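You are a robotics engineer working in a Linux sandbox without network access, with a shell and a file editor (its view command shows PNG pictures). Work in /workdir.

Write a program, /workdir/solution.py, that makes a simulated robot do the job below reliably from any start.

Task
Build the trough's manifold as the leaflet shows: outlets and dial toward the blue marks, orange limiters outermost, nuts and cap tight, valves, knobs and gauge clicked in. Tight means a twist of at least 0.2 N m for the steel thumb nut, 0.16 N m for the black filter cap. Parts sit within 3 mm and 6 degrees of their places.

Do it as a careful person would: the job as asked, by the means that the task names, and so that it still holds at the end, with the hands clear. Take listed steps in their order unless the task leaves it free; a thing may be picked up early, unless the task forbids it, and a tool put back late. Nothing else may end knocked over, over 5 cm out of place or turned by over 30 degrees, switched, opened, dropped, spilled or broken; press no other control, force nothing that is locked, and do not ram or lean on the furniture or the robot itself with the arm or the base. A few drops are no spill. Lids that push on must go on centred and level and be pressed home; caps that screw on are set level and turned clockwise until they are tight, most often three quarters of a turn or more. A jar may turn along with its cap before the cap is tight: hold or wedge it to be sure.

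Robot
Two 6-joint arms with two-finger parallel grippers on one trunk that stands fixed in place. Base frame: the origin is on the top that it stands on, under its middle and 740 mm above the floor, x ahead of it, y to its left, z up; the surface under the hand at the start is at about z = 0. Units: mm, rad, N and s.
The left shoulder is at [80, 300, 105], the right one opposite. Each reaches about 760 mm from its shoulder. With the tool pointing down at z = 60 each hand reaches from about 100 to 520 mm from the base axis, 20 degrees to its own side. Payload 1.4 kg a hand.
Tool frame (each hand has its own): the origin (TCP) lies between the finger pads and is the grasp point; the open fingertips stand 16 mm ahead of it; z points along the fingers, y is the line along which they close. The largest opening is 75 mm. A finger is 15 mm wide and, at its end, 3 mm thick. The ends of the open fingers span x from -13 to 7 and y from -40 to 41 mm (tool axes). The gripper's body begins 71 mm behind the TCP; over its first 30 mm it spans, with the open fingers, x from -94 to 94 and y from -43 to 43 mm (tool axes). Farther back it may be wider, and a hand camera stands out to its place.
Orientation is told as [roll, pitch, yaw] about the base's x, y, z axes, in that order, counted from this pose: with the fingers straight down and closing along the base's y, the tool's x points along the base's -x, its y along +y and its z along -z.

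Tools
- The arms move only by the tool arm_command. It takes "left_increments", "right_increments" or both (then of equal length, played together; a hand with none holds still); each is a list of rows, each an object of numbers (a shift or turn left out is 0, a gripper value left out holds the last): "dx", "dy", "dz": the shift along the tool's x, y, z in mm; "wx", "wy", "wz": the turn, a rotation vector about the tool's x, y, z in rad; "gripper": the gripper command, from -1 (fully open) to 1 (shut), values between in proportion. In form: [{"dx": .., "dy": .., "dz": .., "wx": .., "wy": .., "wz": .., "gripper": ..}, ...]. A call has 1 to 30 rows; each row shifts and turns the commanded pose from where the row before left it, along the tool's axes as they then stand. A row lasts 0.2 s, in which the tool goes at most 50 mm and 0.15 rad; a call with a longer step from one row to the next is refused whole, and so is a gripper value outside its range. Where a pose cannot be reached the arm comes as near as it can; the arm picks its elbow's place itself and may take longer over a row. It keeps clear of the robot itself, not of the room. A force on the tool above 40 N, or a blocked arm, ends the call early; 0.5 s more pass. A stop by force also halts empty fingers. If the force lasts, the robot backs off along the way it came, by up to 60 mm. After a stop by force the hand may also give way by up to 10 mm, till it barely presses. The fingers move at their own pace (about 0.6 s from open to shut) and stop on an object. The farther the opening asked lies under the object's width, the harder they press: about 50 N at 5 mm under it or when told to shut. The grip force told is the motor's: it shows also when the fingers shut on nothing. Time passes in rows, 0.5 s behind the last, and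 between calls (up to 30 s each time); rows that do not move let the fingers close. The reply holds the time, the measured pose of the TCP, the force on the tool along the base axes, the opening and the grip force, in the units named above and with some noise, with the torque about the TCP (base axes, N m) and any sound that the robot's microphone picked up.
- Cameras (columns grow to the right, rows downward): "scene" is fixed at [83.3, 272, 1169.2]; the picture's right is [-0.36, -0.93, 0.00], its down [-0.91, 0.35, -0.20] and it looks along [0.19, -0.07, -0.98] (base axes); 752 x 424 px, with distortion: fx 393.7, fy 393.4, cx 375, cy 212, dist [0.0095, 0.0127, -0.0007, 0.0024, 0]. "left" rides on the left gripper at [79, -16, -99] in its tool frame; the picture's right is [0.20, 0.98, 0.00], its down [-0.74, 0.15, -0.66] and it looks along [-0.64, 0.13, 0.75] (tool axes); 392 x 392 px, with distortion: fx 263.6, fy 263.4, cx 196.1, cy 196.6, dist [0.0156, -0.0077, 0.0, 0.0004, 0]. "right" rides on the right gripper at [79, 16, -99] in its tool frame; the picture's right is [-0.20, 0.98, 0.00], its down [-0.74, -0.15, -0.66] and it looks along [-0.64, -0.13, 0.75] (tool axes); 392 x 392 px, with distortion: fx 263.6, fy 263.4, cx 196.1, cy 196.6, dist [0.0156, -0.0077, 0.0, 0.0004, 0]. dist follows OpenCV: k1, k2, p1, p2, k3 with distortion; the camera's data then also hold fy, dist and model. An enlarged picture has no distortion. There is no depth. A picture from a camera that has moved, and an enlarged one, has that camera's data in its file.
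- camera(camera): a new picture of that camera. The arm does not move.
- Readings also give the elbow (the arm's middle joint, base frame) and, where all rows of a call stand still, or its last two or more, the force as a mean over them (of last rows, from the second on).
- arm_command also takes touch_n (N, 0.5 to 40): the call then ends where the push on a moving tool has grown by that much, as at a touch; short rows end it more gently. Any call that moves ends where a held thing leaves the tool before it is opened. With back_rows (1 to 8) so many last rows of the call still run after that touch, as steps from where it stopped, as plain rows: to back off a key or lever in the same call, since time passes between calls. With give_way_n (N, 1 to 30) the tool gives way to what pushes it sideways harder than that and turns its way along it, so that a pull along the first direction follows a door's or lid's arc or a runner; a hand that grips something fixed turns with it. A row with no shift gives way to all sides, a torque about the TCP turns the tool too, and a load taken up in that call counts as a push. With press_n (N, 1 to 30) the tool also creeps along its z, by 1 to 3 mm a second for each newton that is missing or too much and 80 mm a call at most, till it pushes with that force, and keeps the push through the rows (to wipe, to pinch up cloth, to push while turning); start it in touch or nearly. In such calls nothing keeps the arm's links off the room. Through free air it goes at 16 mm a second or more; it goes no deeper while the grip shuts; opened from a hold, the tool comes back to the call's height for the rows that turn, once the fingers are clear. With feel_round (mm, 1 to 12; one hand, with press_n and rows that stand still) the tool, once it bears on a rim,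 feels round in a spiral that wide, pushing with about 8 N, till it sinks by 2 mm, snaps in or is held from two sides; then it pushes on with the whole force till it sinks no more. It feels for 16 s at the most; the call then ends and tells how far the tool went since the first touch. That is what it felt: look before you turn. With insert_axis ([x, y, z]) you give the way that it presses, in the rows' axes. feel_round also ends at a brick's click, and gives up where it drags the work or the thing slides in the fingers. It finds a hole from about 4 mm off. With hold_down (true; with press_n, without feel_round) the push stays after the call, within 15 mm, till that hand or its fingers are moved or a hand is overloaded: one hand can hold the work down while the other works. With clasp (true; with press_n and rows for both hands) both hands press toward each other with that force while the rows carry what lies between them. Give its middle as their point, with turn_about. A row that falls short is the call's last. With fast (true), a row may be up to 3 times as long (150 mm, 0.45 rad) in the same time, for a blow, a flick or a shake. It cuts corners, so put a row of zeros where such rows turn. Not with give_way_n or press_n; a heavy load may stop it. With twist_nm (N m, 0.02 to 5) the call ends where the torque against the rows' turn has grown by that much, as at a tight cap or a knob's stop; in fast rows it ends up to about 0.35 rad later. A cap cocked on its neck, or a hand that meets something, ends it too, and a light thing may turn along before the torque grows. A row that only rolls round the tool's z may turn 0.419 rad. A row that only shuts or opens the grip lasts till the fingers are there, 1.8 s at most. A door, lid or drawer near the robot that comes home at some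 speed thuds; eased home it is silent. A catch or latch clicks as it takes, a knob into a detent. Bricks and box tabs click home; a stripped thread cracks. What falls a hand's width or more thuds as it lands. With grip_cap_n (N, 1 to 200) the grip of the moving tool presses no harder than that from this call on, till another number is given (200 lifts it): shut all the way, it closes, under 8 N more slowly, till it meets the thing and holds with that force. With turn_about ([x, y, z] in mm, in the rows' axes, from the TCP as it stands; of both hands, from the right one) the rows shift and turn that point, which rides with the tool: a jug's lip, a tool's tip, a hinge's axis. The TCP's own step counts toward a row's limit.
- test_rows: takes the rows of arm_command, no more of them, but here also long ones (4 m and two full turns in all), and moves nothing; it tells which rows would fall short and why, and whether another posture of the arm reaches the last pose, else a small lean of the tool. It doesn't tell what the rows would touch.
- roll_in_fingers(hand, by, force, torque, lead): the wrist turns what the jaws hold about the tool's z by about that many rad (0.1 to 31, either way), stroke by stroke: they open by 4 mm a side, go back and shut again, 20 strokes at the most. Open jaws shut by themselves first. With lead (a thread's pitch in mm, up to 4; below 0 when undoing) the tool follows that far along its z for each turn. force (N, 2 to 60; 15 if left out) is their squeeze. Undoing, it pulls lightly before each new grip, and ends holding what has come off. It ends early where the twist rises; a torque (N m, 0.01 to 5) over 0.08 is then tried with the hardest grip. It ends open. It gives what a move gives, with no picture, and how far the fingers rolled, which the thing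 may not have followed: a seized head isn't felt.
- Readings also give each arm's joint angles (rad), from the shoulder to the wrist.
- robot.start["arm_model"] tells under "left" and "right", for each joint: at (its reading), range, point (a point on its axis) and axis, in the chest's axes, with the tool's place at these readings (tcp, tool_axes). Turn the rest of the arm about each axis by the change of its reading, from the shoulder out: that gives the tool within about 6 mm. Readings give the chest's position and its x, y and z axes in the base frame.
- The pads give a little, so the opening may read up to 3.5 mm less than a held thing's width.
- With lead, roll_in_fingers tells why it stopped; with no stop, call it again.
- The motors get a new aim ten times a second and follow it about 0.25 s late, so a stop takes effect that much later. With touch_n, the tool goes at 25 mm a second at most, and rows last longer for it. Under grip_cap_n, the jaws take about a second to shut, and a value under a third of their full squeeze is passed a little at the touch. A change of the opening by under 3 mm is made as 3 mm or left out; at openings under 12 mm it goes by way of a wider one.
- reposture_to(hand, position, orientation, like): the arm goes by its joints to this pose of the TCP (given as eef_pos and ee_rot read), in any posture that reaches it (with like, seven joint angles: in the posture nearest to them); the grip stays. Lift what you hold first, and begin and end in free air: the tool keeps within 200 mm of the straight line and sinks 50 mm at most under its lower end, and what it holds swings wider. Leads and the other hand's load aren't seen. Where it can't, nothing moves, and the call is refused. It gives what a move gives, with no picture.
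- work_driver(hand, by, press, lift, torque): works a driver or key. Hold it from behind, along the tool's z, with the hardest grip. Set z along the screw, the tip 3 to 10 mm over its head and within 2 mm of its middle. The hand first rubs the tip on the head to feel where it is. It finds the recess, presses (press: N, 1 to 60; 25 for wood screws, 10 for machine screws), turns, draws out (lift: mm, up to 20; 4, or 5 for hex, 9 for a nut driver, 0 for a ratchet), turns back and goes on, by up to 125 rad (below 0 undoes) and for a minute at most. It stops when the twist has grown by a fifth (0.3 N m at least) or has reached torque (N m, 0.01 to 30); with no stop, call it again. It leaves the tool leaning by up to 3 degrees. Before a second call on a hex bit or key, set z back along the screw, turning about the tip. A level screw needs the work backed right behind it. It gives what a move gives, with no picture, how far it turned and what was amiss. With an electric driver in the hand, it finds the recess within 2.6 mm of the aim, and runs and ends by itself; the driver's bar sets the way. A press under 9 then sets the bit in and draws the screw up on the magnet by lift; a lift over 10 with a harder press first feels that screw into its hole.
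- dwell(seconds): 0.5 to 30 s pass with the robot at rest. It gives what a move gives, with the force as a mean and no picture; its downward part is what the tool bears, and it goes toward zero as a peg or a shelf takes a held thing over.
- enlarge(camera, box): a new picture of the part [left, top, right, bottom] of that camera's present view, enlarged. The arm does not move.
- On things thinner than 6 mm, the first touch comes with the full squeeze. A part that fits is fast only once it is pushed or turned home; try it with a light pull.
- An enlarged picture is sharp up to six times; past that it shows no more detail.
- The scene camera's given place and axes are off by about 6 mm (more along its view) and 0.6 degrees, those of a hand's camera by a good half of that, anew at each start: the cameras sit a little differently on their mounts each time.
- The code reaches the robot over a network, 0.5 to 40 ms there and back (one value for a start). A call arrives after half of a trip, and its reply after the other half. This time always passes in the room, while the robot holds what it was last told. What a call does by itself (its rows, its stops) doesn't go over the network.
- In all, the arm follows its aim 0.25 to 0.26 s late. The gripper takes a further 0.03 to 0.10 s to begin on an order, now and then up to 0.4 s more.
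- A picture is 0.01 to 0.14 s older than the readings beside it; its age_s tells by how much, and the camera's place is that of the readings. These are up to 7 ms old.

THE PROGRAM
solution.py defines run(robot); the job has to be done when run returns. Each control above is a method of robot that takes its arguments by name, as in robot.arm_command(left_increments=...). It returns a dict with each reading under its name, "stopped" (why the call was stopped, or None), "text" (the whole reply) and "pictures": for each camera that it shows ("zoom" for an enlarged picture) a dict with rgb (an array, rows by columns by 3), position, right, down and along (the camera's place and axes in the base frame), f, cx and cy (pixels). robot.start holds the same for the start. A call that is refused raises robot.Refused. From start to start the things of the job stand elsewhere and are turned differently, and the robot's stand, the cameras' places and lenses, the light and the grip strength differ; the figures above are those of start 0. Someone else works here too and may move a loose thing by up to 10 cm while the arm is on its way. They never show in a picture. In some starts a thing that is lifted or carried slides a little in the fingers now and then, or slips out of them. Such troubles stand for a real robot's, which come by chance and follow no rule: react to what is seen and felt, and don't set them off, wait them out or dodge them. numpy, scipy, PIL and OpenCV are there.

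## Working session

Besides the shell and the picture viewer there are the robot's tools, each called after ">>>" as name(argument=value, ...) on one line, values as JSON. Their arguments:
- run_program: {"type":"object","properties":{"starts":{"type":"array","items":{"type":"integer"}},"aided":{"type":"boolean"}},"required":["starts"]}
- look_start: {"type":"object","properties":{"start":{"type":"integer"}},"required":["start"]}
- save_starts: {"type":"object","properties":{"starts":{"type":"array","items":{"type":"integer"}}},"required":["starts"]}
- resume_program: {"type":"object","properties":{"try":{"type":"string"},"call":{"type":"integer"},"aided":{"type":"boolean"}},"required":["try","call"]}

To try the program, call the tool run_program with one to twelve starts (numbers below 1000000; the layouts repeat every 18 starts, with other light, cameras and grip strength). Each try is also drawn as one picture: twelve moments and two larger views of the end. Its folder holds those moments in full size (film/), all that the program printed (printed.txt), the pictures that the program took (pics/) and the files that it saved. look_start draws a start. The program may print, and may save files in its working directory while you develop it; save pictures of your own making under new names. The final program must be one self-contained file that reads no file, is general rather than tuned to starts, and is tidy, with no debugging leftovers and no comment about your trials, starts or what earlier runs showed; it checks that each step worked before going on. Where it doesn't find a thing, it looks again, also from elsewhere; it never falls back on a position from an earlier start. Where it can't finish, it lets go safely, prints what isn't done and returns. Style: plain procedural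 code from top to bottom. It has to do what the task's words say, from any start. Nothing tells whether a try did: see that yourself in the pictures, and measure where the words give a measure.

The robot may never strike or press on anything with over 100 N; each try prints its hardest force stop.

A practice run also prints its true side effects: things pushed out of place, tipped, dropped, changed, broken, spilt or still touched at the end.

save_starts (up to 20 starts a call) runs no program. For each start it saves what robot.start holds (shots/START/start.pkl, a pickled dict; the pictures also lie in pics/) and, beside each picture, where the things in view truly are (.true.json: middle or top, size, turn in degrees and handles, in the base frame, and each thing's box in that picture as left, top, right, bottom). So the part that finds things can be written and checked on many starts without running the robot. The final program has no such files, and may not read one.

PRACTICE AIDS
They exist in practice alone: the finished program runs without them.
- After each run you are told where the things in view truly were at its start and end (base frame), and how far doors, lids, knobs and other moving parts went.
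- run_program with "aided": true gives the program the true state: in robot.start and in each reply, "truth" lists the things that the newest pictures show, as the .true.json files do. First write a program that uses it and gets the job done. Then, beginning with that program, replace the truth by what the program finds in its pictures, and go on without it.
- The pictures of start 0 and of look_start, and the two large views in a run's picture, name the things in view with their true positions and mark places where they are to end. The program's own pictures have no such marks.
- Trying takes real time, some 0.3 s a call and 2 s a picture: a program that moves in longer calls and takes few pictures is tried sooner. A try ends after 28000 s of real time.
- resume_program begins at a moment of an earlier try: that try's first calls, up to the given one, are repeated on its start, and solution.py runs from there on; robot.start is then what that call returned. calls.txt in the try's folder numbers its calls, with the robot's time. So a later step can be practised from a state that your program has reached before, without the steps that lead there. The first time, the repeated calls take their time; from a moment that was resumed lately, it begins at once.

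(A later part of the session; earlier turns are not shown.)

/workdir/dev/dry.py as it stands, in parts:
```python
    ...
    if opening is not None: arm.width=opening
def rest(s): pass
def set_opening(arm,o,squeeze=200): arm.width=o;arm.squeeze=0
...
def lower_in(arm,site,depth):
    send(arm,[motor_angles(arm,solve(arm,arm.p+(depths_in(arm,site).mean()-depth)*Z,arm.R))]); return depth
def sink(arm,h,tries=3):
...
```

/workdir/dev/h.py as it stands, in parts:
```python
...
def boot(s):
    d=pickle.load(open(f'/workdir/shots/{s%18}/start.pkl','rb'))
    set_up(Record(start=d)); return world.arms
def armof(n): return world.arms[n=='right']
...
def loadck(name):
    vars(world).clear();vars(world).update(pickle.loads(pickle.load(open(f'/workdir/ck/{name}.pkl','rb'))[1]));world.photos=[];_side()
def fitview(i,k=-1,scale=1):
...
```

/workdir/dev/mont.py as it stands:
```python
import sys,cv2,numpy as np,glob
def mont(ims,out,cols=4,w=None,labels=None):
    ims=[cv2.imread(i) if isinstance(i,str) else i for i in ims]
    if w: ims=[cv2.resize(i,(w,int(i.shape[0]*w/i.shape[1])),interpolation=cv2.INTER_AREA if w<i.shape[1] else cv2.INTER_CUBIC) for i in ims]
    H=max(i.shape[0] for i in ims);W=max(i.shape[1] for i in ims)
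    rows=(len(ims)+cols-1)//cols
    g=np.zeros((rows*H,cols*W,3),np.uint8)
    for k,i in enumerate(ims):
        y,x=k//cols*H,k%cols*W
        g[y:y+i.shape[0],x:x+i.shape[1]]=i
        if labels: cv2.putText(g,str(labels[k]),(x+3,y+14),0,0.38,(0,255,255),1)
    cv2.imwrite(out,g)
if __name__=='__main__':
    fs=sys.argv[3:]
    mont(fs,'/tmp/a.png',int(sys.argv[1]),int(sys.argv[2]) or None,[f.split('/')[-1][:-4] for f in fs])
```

```bash
cd /workdir; export OMP_NUM_THREADS=1 OPENBLAS_NUM_THREADS=1; sed -i 's/^def rest(s): pass/def rest(s): pass\ndef settle(arm,q): pass/; s/^    send(arm,\[motor_angles(arm,solve(arm,arm.p+(depths_in(arm,site).mean()-depth)\*Z,arm.R))\]); return depth/    send(arm,[motor_angles(arm,solve(arm,arm.p+(site.p-held_pose(arm)[0])*[1,1,0]+(depths_in(arm,site).mean()-depth)*Z,arm.R))]); return depth/' dev/dry.py; sed -i 's/set_up(Record(start=d))/set_up(Record(start=d,Refused=KeyError))/; s/world.photos=\[\];_side()$/world.photos=[];_side();world.robot=Record(Refused=KeyError)/' dev/h.py; ls ck | grep '^L' | tr '\n' ' '; (timeout 560 python dev/dry.py L0 L1 L2 L3 L4 L5 L6 L7 L8 > /tmp/d1.txt 2>&1 &  timeout 560 python dev/dry.py L9 L10 L11 L12 L13 L14 L15 L16 L17 > /tmp/d2.txt 2>&1; wait); cat /tmp/d1.txt /tmp/d2.txt | cut -c1-520
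```

```text
L0.pkl L1.pkl L10.pkl L11.pkl L12.pkl L13.pkl L14.pkl L15.pkl L16.pkl L17.pkl L2.pkl L3.pkl L4.pkl L5.pkl L6.pkl L7.pkl L8.pkl L9.pkl L0 15 pip:l2.7/12>12 nut:l3.0/32>45 scl25 nut:l1.9/24>55 scl25 fil:l3.0/0>0 cap:l2.8/0>0 scl31 lim:l2.8/0>0 lim:l2.8/0>0 lim:r2.8/0>0 + lim:l2.8/0>0 lim:l2.1/10>10 val:l3.0/21>70 val:l2.3/15>75 val:l2.0/25>65 val:r1.0/16>26 + val:l3.0/40>50 kno:l2.9/0>0 kno:l2.0/10>10 kno:r2.2/10>10 + kno:l3.0/0>0 kno:r1.3/38>38 gau:l2.9/16>75 gl-2.44,-0.15
L1 11 pip:l3.0/0>0 nut:l3.0/27>50 scl27 nut:l3.0/17>17 + nut:l3.0/42>35 scl25 fil:l3.0/0>0 cap:l1.5/30>30 scl31 lim:l2.8/0>0 lim:l2.8/0>0 lim:l2.1/10>10 lim:l2.8/0>0 val:l3.0/50>40 val:l3.0/15>75 val:l2.6/36>55 val:l2.6/12>70 kno:l2.9/0>0 kno:l1.6/30>30 kno:r3.0/0>0 + kno:l3.0/0>0 kno:r2.2/10>10 + kno:l3.0/0>0 gau:l2.9/21>70 gl2.09,-0.15
L2 13 pip:l3.0/0>0 nut:l2.3/12>7 + nut:l3.0/27>50 scl25 nut:l3.0/43>43 + nut:r3.0/37>40 scl25 fil:l3.0/0>0 cap:l3.0/0>0 scl31 lim:l2.8/0>0 lim:l2.8/0>0 lim:l2.7/0>0 lim:r1.5/20>20 val:l3.0/16>75 val:l3.0/50>40 val:r3.0/19>70 val:l1.9/16>16 + val:l3.0/45>45 kno:l3.0/0>0 kno:l3.0/0>0 kno:l2.8/0>0 kno:r1.5/20>20 gau:l2.8/41>50 gl-1.92,-0.15
L3 16 pip:l2.7/12>12 nut:l3.0/27>50 scl23 nut:l3.0/23>23 + nut:l3.0/27>50 scl26 fil:l3.0/0>0 cap:l3.0/0>0 scl31 lim:l1.8/10>10 lim:l2.8/0>0 lim:r2.0/10>10 lim:r2.3/10>10 val:l3.0/46>45 val:r2.5/45>45 val:r3.0/10>10 + val:l3.0/25>65 val:l2.0/39>39 + val:l3.0/45>45 kno:l2.9/0>0 kno:r2.9/0>0 + kno:l2.9/0>0 kno:r1.8/20>20 kno:r1.9/10>10 gau:l3.0/41>50 gl-1.92,-0.15
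L4 18 pip:l3.0/0>0 nut:l3.0/3>3 + nut:l3.0/27>50 scl25 nut:l2.7/16>18 + nut:l3.0/32>45 scl25 fil:l2.8/0>0 cap:l3.0/0>0 scl31 lim:l2.8/0>0 lim:l1.6/20>20 lim:r2.8/0>0 + lim:l2.8/0>0 lim:r2.8/0>0 + lim:l2.8/0>0 val:r3.0/21>70 val:l2.8/15>75 val:l2.8/15>75 val:l2.8/20>20 + val:l2.8/20>70 kno:l3.0/0>0 kno:l2.3/10>10 kno:l1.5/30>30 kno:r1.1/38>38 gau:l2.3/11>80 gl-2.44,-0.15
L5 15 pip:l2.0/0>0 nut:l3.0/37>40 scl25 nut:l2.4/22>55 scl25 fil:l1.9/10>10 cap:l3.0/0>0 scl31 lim:r1.3/38>38 + lim:l2.8/0>0 lim:l2.8/0>0 lim:r1.6/30>30 + lim:l2.8/0>0 lim:r1.7/10>10 val:l3.0/15>75 val:r2.1/23>75 val:l1.9/18>75 val:r3.0/10>10 + val:l3.0/25>65 kno:l3.0/0>0 kno:l3.0/0>0 kno:l3.0/0>0 kno:l2.7/0>0 gau:l2.8/16>75 gl-2.44,-0.15
L6 19 pip:l2.7/12>12 nut:l3.0/27>50 scl19 nut:l3.0/12>12 + nut:l3.0/42>35 scr16 fil:l3.0/0>0 cap:l3.0/0>0 scl31 lim:l2.8/0>0 lim:r2.6/0>0 lim:r2.8/0>0 lim:r2.5/10>10 val:r3.0/40>50 val:r2.7/29>60 val:r3.0/5>5 + val:l3.0/20>70 val:r2.9/10>10 + val:l3.0/25>65 kno:l3.0/0>0 kno:l3.0/0>0 kno:r2.7/0>0 kno:r2.9/0>0 gau:l2.8/31>60 gl-1.57,-0.15
L7 17 pip:l2.7/12>12 nut:l3.0/27>50 scl17 nut:l3.0/3>3 + nut:r3.0/42>35 scr16 fil:l2.1/0>0 cap:l3.0/0>0 scl31 lim:r2.8/0>0 lim:r2.8/0>0 lim:r2.8/0>0 lim:r2.5/10>10 val:r3.0/40>50 val:r3.0/24>65 val:r2.7/30>60 val:r2.3/25>25 + val:r2.3/35>55 kno:l2.8/0>0 kno:r3.0/0>0 kno:r2.8/0>0 kno:r1.6/30>30 gau:l2.7/14>15 + gau:l2.9/40>50 gl-1.4,-0.15
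L8 10 pip:l2.7/12>12 nut:l3.0/33>45 scl22 nut:l3.0/4>3 + nut:l3.0/32>45 scl27 fil:l3.0/0>0 cap:l3.0/0>0 scl31 lim:r2.8/0>0 + lim:l2.8/0>0 lim:r1.7/20>20 lim:r2.2/10>10 lim:r1.9/10>10 val:l3.0/50>40 val:l3.0/50>40 val:r3.0/45>45 val:l2.8/16>75 kno:l3.0/0>0 kno:l1.8/10>10 kno:r2.0/20>20 kno:r2.2/0>0 gau:l3.0/17>75 gl-2.09,-0.15
L9 12 pip:l2.7/12>12 nut:l3.0/2>13 + nut:l3.0/27>50 scl22 nut:l2.3/44>43 + nut:l3.0/22>55 scl27 fil:l3.0/0>0 cap:l3.0/0>0 scl31 lim:l2.8/0>0 lim:r1.6/10>10 lim:r1.3/30>30 lim:r2.4/10>10 val:r2.9/15>75 val:r2.7/36>55 val:r1.9/22>70 val:r2.0/39>39 + val:l3.0/25>65 kno:l3.0/0>0 kno:l2.9/0>0 kno:r2.0/20>20 kno:r2.0/20>20 gau:l3.0/36>55 gl-1.57,-0.15
L10 17 pip:l2.7/12>12 nut:l2.5/24>23 + nut:l3.0/42>35 scl27 nut:l2.2/50>50 + nut:l3.0/17>17 + nut:l3.0/42>35 scl23 fil:l3.0/0>0 cap:l3.0/0>0 scl31 lim:l1.5/30>30 lim:l2.8/0>0 lim:l2.8/0>0 lim:l1.2/30>30 val:l3.0/45>45 val:l3.0/25>65 val:l3.0/45>45 val:l2.2/13>13 + val:l2.7/15>75 kno:l3.0/0>0 kno:l2.8/0>0 kno:l2.7/0>0 kno:l2.7/0>0 gau:l2.6/16>75 gl2.09,-0.15
L11 13 pip:r2.8/0>0 nut:r3.0/28>50 scr28 nut:l2.3/16>15 + nut:r2.3/22>55 scr21 fil:l1.3/38>38 cap:l2.8/0>0 scr31 lim:r2.8/0>0 lim:r2.8/0>0 lim:r2.5/0>0 lim:r2.8/0>0 val:r3.0/15>75 val:r3.0/50>40 val:r2.1/18>75 val:r2.5/21>20 + val:r3.0/45>45 kno:r3.0/0>0 kno:r3.0/0>0 kno:r3.0/0>0 kno:r2.3/0>0 gau:l3.0/7>85 gr-2.27,0
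L12 12 pip:l3.0/0>0 nut:l3.0/27>50 scl24 nut:l2.4/22>55 scl27 fil:l3.0/0>0 cap:l2.2/0>0 scl31 lim:l2.8/0>0 lim:l2.5/0>0 lim:r2.0/20>20 lim:r2.1/10>10 val:l3.0/50>40 val:l3.0/15>75 val:r2.0/18>75 val:r3.0/5>5 + val:l3.0/50>40 kno:l3.0/0>0 kno:l2.4/0>0 kno:r1.7/20>20 kno:r2.0/10>10 gau:l2.7/41>50 gl-2.44,-0.15
L13 15 pip:l3.0/0>0 nut:l2.3/10>10 + nut:l2.7/24>55 scl25 nut:l3.0/34>33 + nut:r3.0/27>50 scl25 fil:l2.2/10>10 cap:l3.0/0>0 scl31 lim:l2.8/0>0 lim:l2.8/0>0 lim:r2.7/0>0 + lim:l2.8/0>0 lim:r1.4/20>20 val:r2.8/15>75 val:l2.8/16>75 val:l2.7/40>50 val:r2.3/26>26 + val:l3.0/45>45 kno:l1.8/10>10 kno:l1.6/30>30 kno:r1.6/30>30 + kno:l3.0/0>0 kno:r1.0/45>45 gau:l2.9/41>50 gl-1.92,-0.15
L14 12 pip:l2.7/12>12 nut:l3.0/37>40 scl27 nut:l3.0/27>50 scl23 fil:l2.2/10>10 cap:l3.0/0>0 scl31 lim:l2.8/0>0 lim:l2.8/0>0 lim:l1.0/45>45 + lim:l2.8/0>0 lim:l2.8/0>0 val:l3.0/25>65 val:l2.8/25>65 val:l2.8/35>35 + val:l3.0/15>75 val:r2.3/39>39 + val:r3.0/20>70 kno:l3.0/0>0 kno:l3.0/0>0 kno:l3.0/0>0 kno:l2.8/0>0 gau:l3.0/50>40 gl-2.27,0
L15 12 pip:l3.0/0>0 nut:l3.0/27>50 scl25 nut:l3.0/7>7 + nut:l3.0/27>50 scl25 fil:l1.0/45>45 cap:l3.0/0>0 scl31 lim:l2.8/0>0 lim:l2.8/0>0 lim:l2.2/10>10 lim:r1.7/10>10 val:l3.0/50>40 val:l3.0/50>40 val:r2.8/14>75 val:l2.2/35>55 kno:l2.9/0>0 kno:l2.6/0>0 kno:l1.3/38>38 kno:r1.3/30>30 gau:l3.0/16>75 gl-2.44,-0.15
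L16 18 pip:r2.5/24>24 nut:r3.0/27>50 scl17 nut:l3.0/13>12 + nut:r3.0/27>50 scr18 fil:l3.0/0>0 cap:l3.0/0>0 scl31 lim:r2.7/0>0 lim:r2.8/0>0 lim:r2.8/0>0 lim:r2.8/0>0 val:r3.0/45>45 val:r3.0/15>75 val:r3.0/26>25 + val:l3.0/40>50 val:r1.6/39>29 + val:r3.0/45>45 kno:r2.5/0>0 kno:r2.7/0>0 kno:r2.6/0>0 kno:r1.2/38>38 gau:l2.6/44>45 + gau:l3.0/10>80 gl-1.92,-0.15
L17 10 pip:l2.4/24>24 nut:l2.1/22>55 scl17 nut:l2.1/33>33 + nut:l2.3/32>45 scr18 fil:l2.9/0>0 cap:l2.9/0>0 scl31 lim:r2.2/10>10 lim:r2.7/0>0 lim:r2.2/10>10 lim:r1.7/20>20 val:r2.8/15>75 val:r2.3/20>70 val:r3.0/36>35 + val:r3.0/25>65 val:r3.0/36>35 + val:r3.0/25>65 kno:r2.4/10>10 kno:r2.5/0>0 kno:r2.7/0>0 kno:r2.2/10>10 gau:l3.0/41>50 gl-1.22,-0.15
```

```bash
cd /workdir && cat dev/mk.sh && sh dev/mk.sh && wc -l solution.py src/*.py && ls runs | tail -15
```

```text
#!/bin/bash
cd /workdir; cat src/p*.py dev/dbg.py "$@" > solution.py
  2388 solution.py
   159 src/p1_kin.py
   330 src/p2_move.py
   330 src/p3_see.py
    60 src/p4_parts.py
   101 src/p5_setup.py
   429 src/p6_survey.py
   201 src/p7_plan.py
   306 src/p8_handle.py
   390 src/p9_job.py
  4694 total
034_start5
035_start0
035_start1
036_start36
036_start39
036_start40
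036_start41
036_start44
036_start46
036_start48
036_start49
036_start50
036_start52
036_start53
036_start74
```

```bash
cd /workdir && cat src/p1*.py src/p2*.py
```

```text
"""Builds the trough's manifold with two arms and their hand cameras.

Units are mm, rad and N. A pose is a place p and a matrix R whose columns are its axes.
"""
from types import SimpleNamespace as Record

import cv2
import numpy as np
from scipy.optimize import least_squares
from scipy.spatial.transform import Rotation

X, Y, Z = np.eye(3)
DOWN = np.diag([-1.0, 1.0, -1.0])
world = Record()


class Trouble(Exception):
    """A step did not work."""


# ---------------------------------------------------------------- geometry

def unit(v):
    return v / np.maximum(np.linalg.norm(v, axis=-1, keepdims=True), 1e-9)


def length(v):
    return np.linalg.norm(v, axis=-1)


def rot(axis, angle):
    """Turns about base axis 0, 1 or 2, for one angle or many."""
    angle = np.asarray(angle, float)
    R = np.zeros(angle.shape + (3, 3))
    i, j = (axis + 1) % 3, (axis + 2) % 3
    R[..., axis, axis] = 1
    R[..., i, i] = R[..., j, j] = np.cos(angle)
    R[..., j, i] = np.sin(angle)
    R[..., i, j] = -np.sin(angle)
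    return R


def turn(vector):
    return Rotation.from_rotvec(vector).as_matrix()


def turn_vector(R):
    return Rotation.from_matrix(R).as_rotvec()


def apply(R, v):
    return (R @ np.asarray(v, float)[..., None])[..., 0]


def wrap(angle):
    return (angle + np.pi) % (2 * np.pi) - np.pi


def heading(v):
    return np.arctan2(v[..., 1], v[..., 0])


# ---------------------------------------------------------------- kinematics

# Joints: base, shoulder, elbow, wrist pitch, wrist yaw, roll.
LOW = np.array([-2.55, -1.3, 0.38, -1.51, -1.5, -2.03])
HIGH = np.array([2.55, 2.02, 3.02, 1.51, 1.5, 2.03])
BENT = 0.65
SHOULDER, UPPER, FORE, WRIST = [20, 0, 105], [0, 0, 264], [-60, 0, 245], [0, 0, 74]
TOOL = np.array([44, 0, 166.3])
MASS = np.array([1.4, 1.0, 0.7, 0.8])
CARRIED_BY = np.array([[1, 1, 1, 1], [1, 1, 1, 1], [0, 1, 1, 1],
                       [0, 0, 1, 1], [0, 0, 0, 1], [0, 0, 0, 1]])

# An arm's errors: 6 joint offsets, 6 sags per N m, the camera's shift and turn on its mount,
# the tilt of its foot, and how far its tool begins from where it is read.
ERROR_MEAN = np.r_[0, 0.004, -0.002, 0, 0, 0, 0, 0.0009, 0.0018, 0.005, 0.008, 0, np.zeros(6), 0, -0.017, 0, 0, 0]
ERROR_SPREAD = np.r_[0.011, 0.006, 0.008, 0.042, 0.035, 0.045, 1e-6, 0.0003, 0.001, 0.003, 0.004, 0.003,
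                     3.5, 3.5, 3.5, 0.004, 0.004, 0.004, 0.003, 0.006, 1, 1, 1]


def chain(arm, q):
    """The joints' places and axes and the tool's pose, for one set of angles or many."""
    q = np.asarray(q, float)
    base = arm.tilt @ rot(2, q[..., 0])
    upper = base @ rot(1, q[..., 1])
    fore = upper @ rot(1, q[..., 2])
    wrist = fore @ rot(1, q[..., 3])
    R = wrist @ rot(0, q[..., 4]) @ rot(2, q[..., 5])
    shoulder = arm.base + base @ SHOULDER
    elbow = shoulder + upper @ UPPER
    pitch = elbow + fore @ FORE
    yaw = pitch + wrist @ WRIST
    places = np.stack([arm.base + 0 * yaw, shoulder, elbow, pitch, yaw, yaw], -2)
    across = base[..., 1]
    axes = np.stack([base[..., 2], across, across, across, wrist[..., 0], R[..., 2]], -2)
    return places, axes, yaw + R @ TOOL, R


def tool_pose(arm, q):
    return chain(arm, q)[2:]


def solve(arm, p, R):
    """The joint angles for a tool pose (or many); where it is out of reach, the elbow is past its stop."""
    w = (p - R @ TOOL - arm.base) @ arm.tilt
    base = heading(w)
    local = rot(2, -base) @ arm.tilt.T @ R
    slope = np.arctan2(local[..., 0, 2], local[..., 2, 2]) % (2 * np.pi)
    r = length(w[..., :2]) - SHOULDER[0] - WRIST[2] * np.sin(slope)
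    z = w[..., 2] - SHOULDER[2] - WRIST[2] * np.cos(slope)
    a, b = UPPER[2], length(FORE)
    bend = np.arccos(np.clip((r * r + z * z - a * a - b * b) / (2 * a * b), -1, 1))
    shoulder = np.arctan2(r, z) - np.arctan2(b * np.sin(bend), a + b * np.cos(bend))
    elbow = bend - np.arctan2(FORE[0], FORE[2])
    return np.stack([base, shoulder, elbow, slope - shoulder - elbow,
                     -np.arcsin(np.clip(local[..., 1, 2], -1, 1)),
                     np.arctan2(local[..., 1, 0], local[..., 1, 1])], -1)


def weight_torques(arm, q):
    places, axes, p, R = chain(arm.told, q)
    middles = np.stack([places[..., 1:3, :].mean(-2), places[..., 2:4, :].mean(-2),
                        places[..., 4, :], p + R @ [-40, 0, -110]], -2)
    levers = middles[..., None, :, :] - places[..., :, None, :]
    moments = (levers * (CARRIED_BY * MASS)[..., None]).sum(-2)
    return (np.cross(moments, -0.00981 * Z) * axes).sum(-1)


def true_angles(arm, q, errors=None):
    """Where the joints truly stand when the motors read q."""
    errors = arm.errors if errors is None else errors
    return q + errors[:6] + errors[6:12] * weight_torques(arm, q)


def footing(arm, errors):
    """Where the foot of an arm with these errors truly stands, and how it is tilted."""
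    tilted = Record(base=arm.told.base, tilt=turn([*errors[18:20], 0]))
    astray = tool_pose(tilted, true_angles(arm, arm.first, errors))[0] - tool_pose(arm.told, arm.first)[0]
    return Record(base=tilted.base - astray + errors[20:], tilt=tilted.tilt)


def set_errors(arm, errors):
    arm.errors = errors
    vars(arm).update(vars(footing(arm, errors)))


def motor_angles(arm, q):
    """What the motors have to read for the joints to stand truly at q."""
    guess = q - (true_angles(arm, q) - q)
    return guess - (true_angles(arm, guess) - q)


def joint_margin(arm, q):
    """How far the joints are from their stops and the wrist from the base's axis; below 0 where out of reach."""
    q = motor_angles(arm, q)
    slopes = np.cumsum(q[..., 1:4], -1)
    out = SHOULDER[0] + np.sin(slopes) @ [UPPER[2], FORE[2], WRIST[2]] + FORE[0] * np.cos(slopes[..., 1])
    return np.minimum(np.minimum(q - LOW, HIGH - q).min(-1), (out - 30) / 100)


# ---------------------------------------------------------------- what the arms must not hit

# Balls that fill a finger: x, z, radius, and the gap they should keep.
FINGER_BALLS = np.array([
    [5.5, 14.5, 1.5, 0], [0, 14.5, 1.5, 0], [-6.5, 14.5, 1.5, 0],
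    [4.5, 6, 2.5, 0], [-4, 6, 2.5, 0], [-13, 6, 2.5, 1], [4, -2, 3, 0], [-8, -2, 3, 0], [-19, -2, 3, 1],
    [3, -10, 4, 0], [-11, -10, 4, 0], [-25, -10, 4, 2], [1, -22, 6, 1], [-16, -22, 6, 1], [-33, -22, 6, 2],
    [-1, -36, 8, 2], [-22, -36, 8, 2], [-44, -36, 8, 3], [-3, -52, 10, 3], [-30, -52, 10, 3],
    [-58, -52, 10, 3], [-4, -66, 11, 3], [-74, -60, 10, 3], [-89, -64, 10, 3]])
# Balls round the gripper's body and its camera: x, y toward the camera's side, z, radius.
BODY_BALLS = np.array([
    [-22, 22, -84, 30], [-22, -22, -84, 30], [-68, 22, -84, 30], [-68, -22, -84, 30],
    [-44, 0, -120, 40], [-44, 0, -165, 44], [79, 17, -109, 24], [48, 13, -114, 16], [18, 10, -124, 16]])
COARSE = np.r_[0, 2, 9, 15, 21, 23, 24, 26, 33, 39, 45, 47:55]
PARKED = np.array([0.8, -0.75, 1.75, 1.4, 0, 0])
LEAFLET_FOOT, LEAFLET_LEAN, LEAFLET_HALF = 210, 0.7, 210


def hand_balls(arm, width, load):
    """Middles (in the tool's axes) and radii of the hand and of what it carries."""
    x, z, radius, gap = FINGER_BALLS.T
    fingers = [np.stack([x, side * (width / 2 + radius), z, radius + gap], 1) for side in (1, -1)]
    balls = np.vstack(fingers + [BODY_BALLS * [1, -arm.side, 1, 1]] + ([] if load is None else [load]))
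    return balls[:, :3], balls[:, 3]


def arm_balls(arm, q, width, load=None):
    """Middles and radii of the hand, its load, the wrist, the forearm and the upper arm."""
    places, axes, p, R = chain(arm, q)
    middles, radii = hand_balls(arm, width, load)
    hand = p[..., None, :] + middles @ np.swapaxes(R, -1, -2)
    wrist = places[..., 4:5, :] - 48 * axes[..., 4:5, :]
    weights = np.array([[0, 0, 1], [0, .25, .75], [0, .5, .5], [0, .75, .25], [0, 1, 0],
                        [.2, .8, 0], [.4, .6, 0], [.6, .4, 0], [.8, .2, 0], [1, 0, 0]])
    links = weights @ places[..., 1:4, :]
    return np.concatenate([hand, wrist, links], -2), np.r_[radii, 44, [50] * 5, 42, 42, 44, 50, 54]


def block(a, b, radius, top):
    """An obstacle: all that lies within radius of the stretch a-b, up to a height."""
    return np.r_[a[:2], b[:2], radius, top]


def block_gaps(points, blocks):
    """The distance of each point to the nearest block; 200 where none is near."""
    flat = points.reshape(-1, 3)
    gap = np.full(len(flat), 200.0)
    x, y, z = np.ascontiguousarray(flat.T)
    for ax, ay, bx, by, radius, top in blocks:
        dx, dy = bx - ax, by - ay
        near = np.flatnonzero((z < top + 80) & (abs(x - ax - dx / 2) < abs(dx) / 2 + radius + 80)
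                              & (abs(y - ay - dy / 2) < abs(dy) / 2 + radius + 80))
        u, v = x[near] - ax, y[near] - ay
        along = np.clip((u * dx + v * dy) / (dx * dx + dy * dy + 1e-9), 0, 1)
        beside, above = np.hypot(u - along * dx, v - along * dy) - radius, z[near] - top
        outside = np.hypot(np.maximum(beside, 0), np.maximum(above, 0))
        gap[near] = np.minimum(gap[near], outside + np.minimum(np.maximum(beside, above), 0))
    return gap.reshape(points.shape[:-1])


def room_gaps(points):
    """The distance of each point to the bench top, the walls and the leaflet."""
    gap = points[..., 2]
    if world.bench is None:
        return gap
    x, y, z = np.moveaxis((points - world.bench.p) @ world.bench.R, -1, 0)
    before = (LEAFLET_FOOT - 6 + LEAFLET_LEAN * z - x) / np.hypot(1, LEAFLET_LEAN)
    leaflet = np.maximum(np.maximum(before, abs(y - world.leaflet_y) - LEAFLET_HALF - 5), z - 280)
    return np.minimum(np.minimum(gap, leaflet), np.minimum(570 - y, 400 - x))


def own_gap(arm, q, width):
    """How far the arm keeps from where the robot, going by its motors, would stop it to protect itself."""
    middles, radii = arm_balls(arm.told, motor_angles(arm, q), width)
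    other_middles, other_radii = arm_balls(arm.other.told, arm.other.parked, 75)
    some = np.r_[COARSE, -11:0]
    middles, radii, other_middles, other_radii = middles[..., some, :], radii[some], other_middles[some], other_radii[some]
    hand, hand_radii = middles[..., :-11, :], radii[:-11]
    feet = np.minimum(block_gaps(hand, foot_blocks(arm)) - 7, block_gaps(hand, foot_blocks(arm.other)) - 28) - hand_radii
    own = length(hand[..., None, :] - middles[..., None, -5:, :]) - hand_radii[:, None] - radii[-5:] - 3
    other = length(middles[..., :-5, None, :] - other_middles) - radii[:-5, None] - other_radii - 45
    refused = [150 * (abs(q - posture).max(-1) - 0.2) for posture in arm.refused]
    return np.min([feet.min(-1), own.min((-1, -2)), other.min((-1, -2))] + refused, 0)


def clearance(arm, q, width, load=None, skip=()):
    """The least gap between the arm and anything else, the other arm being parked."""
    middles, radii = arm_balls(arm, q, width, load)
    gaps = np.minimum(room_gaps(middles), block_gaps(middles, obstacles(skip))) - radii
    return np.minimum(gaps[..., :-4].min(-1), own_gap(arm, q, width))


def room_for(arm, p, R, width, load=None, skip=()):
    """Joint angles and clearance for many tool poses; the clearance is -99 where out of reach."""
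    q = solve(arm, p, R)
    gap = np.full(len(q), -99.0)
    reached = joint_margin(arm, q) > 0
    if reached.any():
        gap[reached] = clearance(arm, q[reached], width, load, skip)
    return q, gap


# ---------------------------------------------------------------- moving

STICTION = np.array([0.007, 0.016, 0.015, 0.012, 0.009, 0.008])
STIFFNESS = np.array([80, 80, 80, 10, 10, 10]) * 1000.0
SHOULDER_JOINT = np.eye(6)[1]


def take_readings(reply):
    """Keeps what a reply tells of both arms."""
    for arm in world.arms:
        R = Rotation.from_euler("xyz", reply[arm.name + "_ee_rot"]).as_matrix() @ DOWN
        arm.read = solve(arm.told, np.array(reply[arm.name + "_eef_pos"]), R)
        arm.width, arm.squeeze = reply[arm.name + "_grip_width"], reply[arm.name + "_grip_force"]
        locate(arm)
    world.reply = reply
    world.heard += reply["text"]


def locate(arm):
    """Works out where the hand truly is."""
    arm.q = true_angles(arm, arm.read)
    arm.p, arm.R = tool_pose(arm, arm.q)


def rows_between(arm, a, b, stride):
    """Rows that take the command from the motor angles a to b."""
    (pa, pb), (Ra, Rb) = tool_pose(arm, [a, b])
    count = max(length(pb - pa) / stride, length(turn_vector(Ra.T @ Rb)) / 0.14, abs(b - a).max() / 0.2)
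    for count in range(int(count) + 1, 999):
        p, R = tool_pose(arm, np.linspace(a, b, count + 1))
        back = np.swapaxes(R[:-1], 1, 2)
        shifts, turns = apply(back, np.diff(p, axis=0)), turn_vector(back @ R[1:])
        if length(shifts).max() < 49 and length(turns).max() < 0.148:
            return [dict(zip(("dx", "dy", "dz", "wx", "wy", "wz"), map(float, row)))
                    for row in np.hstack([shifts, turns])]


def command(arm, rows, **options):
    """Plays rows and tells whether they ran to their end; if not, the arm goes on from where it stands."""
    try:
        take_readings(world.robot.arm_command(**{arm.name + "_increments": rows}, **options))
    except world.robot.Refused as refusal:
        arm.aim = arm.read.copy()
        raise Trouble(refusal) from refusal
    if "would meet" in world.reply["text"]:
        arm.refused.append(arm.q)
    if world.reply["stopped"] or "out of reach" in world.reply["text"]:
        trace("  halted", world.reply["stopped"], [l for l in world.reply["text"].split("\n") if "reach" in l], arm.read.round(2).tolist())
        arm.aim = arm.read.copy()
        return False
    return True


def send(arm, aims, stride=45, opening=None):
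    """Leads the motors through the given angles."""
    rows = []
    for aim in aims:
        rows += rows_between(arm, arm.aim, aim, stride)
        arm.aim = np.array(aim)
    if opening is not None:
        rows[0]["gripper"] = float(1 - opening / 37.5)
    calls = -(-len(rows) // 30)
    for i in range(calls):
        some = rows[i * len(rows) // calls:(i + 1) * len(rows) // calls]
        if not command(arm, some):
            raise Trouble(world.reply["stopped"] or "the %s arm fell short" % arm.name)


def set_opening(arm, opening, squeeze=200):
    """Moves the fingers alone."""
    command(arm, [{"gripper": float(1 - opening / 37.5)}], grip_cap_n=squeeze)


def rest(seconds):
    take_readings(world.robot.dwell(seconds=seconds))


def aim_for(arm, q, push=0.0):
    """The command that holds the joints truly at q, bearing the load and pushing down with a force."""
    places, axes, p, _ = chain(arm, q)
    push = push - (WEIGHTS[arm.held.part.kind] if arm.held else 0)
    return motor_angles(arm, q) + (np.cross(p[..., None, :] - places, -push * Z) * axes).sum(-1) / STIFFNESS


def line_to(arm, p, R=None, step=12):
    """True joint angles along the straight way from the tool's pose to another."""
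    vector = np.zeros(3) if R is None else turn_vector(arm.R.T @ R)
    share = np.linspace(0, 1, int(max(length(p - arm.p) / step, length(vector) / 0.13)) + 2)[1:, None]
    return solve(arm, arm.p + share * (p - arm.p), arm.R @ turn(share * vector))


def glide(arm, path, push=0.0, **options):
    """Goes along true joint angles as far as they can be reached, making up for the joints' friction."""
    path = path[:np.cumprod(joint_margin(arm, path) > -0.02).sum()]
    if len(path):
        steps = np.diff(np.vstack([arm.q, path]), axis=0)
        send(arm, aim_for(arm, path, push) + 0.8 * STICTION * np.tanh(steps / 0.003), **options)


def way_is_clear(arm, stations, width, load, margin):
    """Whether the joints can run from station to station with a margin; near the ends it may be smaller."""
    q = np.vstack([np.linspace(a, b, int(abs(b - a).max() / 0.05) + 2)
                   for a, b in zip(stations, stations[1:])])
    margins = joint_margin(arm, q)
    if margins.min() < min(margins[0], 0) - 0.03:
        return False
    gap = clearance(arm, q, width, load)
    run = np.r_[0, np.cumsum(length(np.diff(tool_pose(arm, q)[0], axis=0)))]
    needed = np.minimum(gap[0] + run * margin / 150, gap[-1] + (run[-1] - run) * margin / 150) - 3
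    return bool((gap > np.minimum(needed, margin)).all())


def travel(arm, goal, opening=None):
    """Takes the arm through free air to the true joint angles goal."""
    if joint_margin(arm, goal) < -0.03:
        raise Trouble("a pose is out of reach")
    if goal is not arm.parked and world.bench is not None:
        park(arm.other)
    start, load, width = arm.q, load_balls(arm), max(arm.width, opening or 0)
    arm.aim = aim_for(arm, start) + np.clip(arm.aim - aim_for(arm, start), -1.5 * STICTION, 1.5 * STICTION)

    def raised(q, lift):
        return q - SHOULDER_JOINT * lift / max(length(tool_pose(arm, q)[0][:2] - arm.base[:2]), 200)

    def drawn_in(q):
        return np.r_[q[0], PARKED[1:4], q[4:] * [0.3, 1]]

    ways = [[start, goal]]
    ways += [[start, raised(start, a), raised(goal, b), goal]
             for a, b in ((30, 30), (70, 30), (30, 70), (80, 80), (130, 130), (190, 190))]
    ways += [[start, raised(start, a), drawn_in(start), drawn_in(goal), raised(goal, b), goal]
             for a in (70, 0) for b in (70, 0)]
    for _ in range(60):
        middle = np.clip((start + goal) / 2 + world.random.normal(0, 0.45, 6), LOW + 0.3, HIGH - 0.1)
        lifts = world.random.uniform(0, 110, 2)
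        ways.append([start, raised(start, lifts[0]), middle, raised(goal, lifts[1]), goal])
    for margin in (22, 12, 5):
        for way in ways:
            if way_is_clear(arm, way, width, load, margin):
                send(arm, aim_for(arm, np.array(way[1:])), opening=opening)
                arm.came_from = goal
                return
    raise Trouble("no free way for the %s arm" % arm.name)


def park(arm):
    """Draws the arm in, high over its own base and turned away from the other."""
    if not is_parked(arm):
        travel(arm, arm.parked)


def is_parked(arm):
    return abs(arm.q - arm.parked).max() < 0.2


def settle(arm, q):
    """Goes to the true angles q with a dying shake that frees the joints from their friction.

    Where they then come to rest also tells where the command really is.
    """
    aim = aim_for(arm, q)
    swings = np.linspace(1.7, 0.3, 10) * (-1.0) ** np.arange(10)
    send(arm, [aim + 0.8 * STICTION * np.tanh((q - arm.q) / STICTION)], stride=14)
    send(arm, [aim + s * STICTION * [1, 1, -1, 1, 1, 1] for s in swings] + [aim])
    arm.aim = aim + 0.7 * (arm.q - q)
    trace("  settled", arm.p - tool_pose(arm, q)[0], ((arm.q - q) * 1000).round())


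def reach_of(arm, q):
    """How far the tool goes down for one rad of the shoulder."""
    places, axes, p, _ = chain(arm, q)
    return -np.cross(axes[..., 1, :], p - places[..., 1, :])[..., 2]


def over(arm, q, height):
    """The angles so much higher up: straight up where the arm can, else by the shoulder alone."""
    p, R = tool_pose(arm, q)
    straight = solve(arm, p + height * Z, R)
    swung = q - SHOULDER_JOINT * (height / np.maximum(reach_of(arm, q), 60))[..., None]
    can = (joint_margin(arm, straight) > 0.02) & (straight[..., 2] > BENT)
    can &= own_gap(arm, straight, 45) > 4
    return np.where(can[..., None], straight, swung)


def poise(arm, p, R, height, within):
    """Comes to rest so high over a pose that the shoulder alone can take the hand down to it."""
    q = solve(arm, p, R)
    if joint_margin(arm, q) < -0.01:
        raise Trouble("a pose is out of reach")
    above = q - SHOULDER_JOINT * height / reach_of(arm, q)
    for attempt in range(4):
        lowered = tool_pose(arm, arm.q + SHOULDER_JOINT * (arm.p[2] - p[2]) / reach_of(arm, q))
        miss = length((lowered[0] - p)[:2]) + 100 * abs(turn_vector(lowered[1] @ R.T)[2])
        if miss < within * (1 + attempt / 4) and abs(arm.p[2] - p[2] - height) < 4:
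            return
        if attempt > 1 and length(arm.p - tool_pose(arm, above)[0]) > 8:
            raise Trouble("something holds the %s hand up" % arm.name)
        settle(arm, above)


def sink(arm, height, tries=3):
    """Lowers the tool to a height by the shoulder alone. Returns how far above it the tool ends."""
    for attempt in range(tries):
        left = arm.p[2] - height
        if left > 0.7:
            aim = arm.aim + SHOULDER_JOINT * left / reach_of(arm, arm.q)
            aim[1] += 0 if attempt else aim_for(arm, arm.q)[1] - arm.aim[1] + 0.8 * STICTION[1]
            send(arm, [aim], stride=5)
    return arm.p[2] - height


def rise(arm, height):
    """Takes the hand up or, where the robot refuses that, back the way it came."""
    way = over(arm, arm.q, height) - arm.q
    try:
        glide(arm, arm.q + way * [[0.1], [0.4], [1]], stride=20)
    except Trouble:
        if arm.held and is_empty(arm):
            raise
        glide(arm, np.linspace(arm.q, arm.came_from, 4)[1:], stride=20)


def push_down(arm, q, force):
    """Presses down, or pulls up, with a force on what the hand touches at the true angles q."""
    aim = aim_for(arm, q, force)
    send(arm, [aim + 0.8 * STICTION * np.tanh((aim - aim_for(arm, q)) / STICTION)], stride=10)
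```

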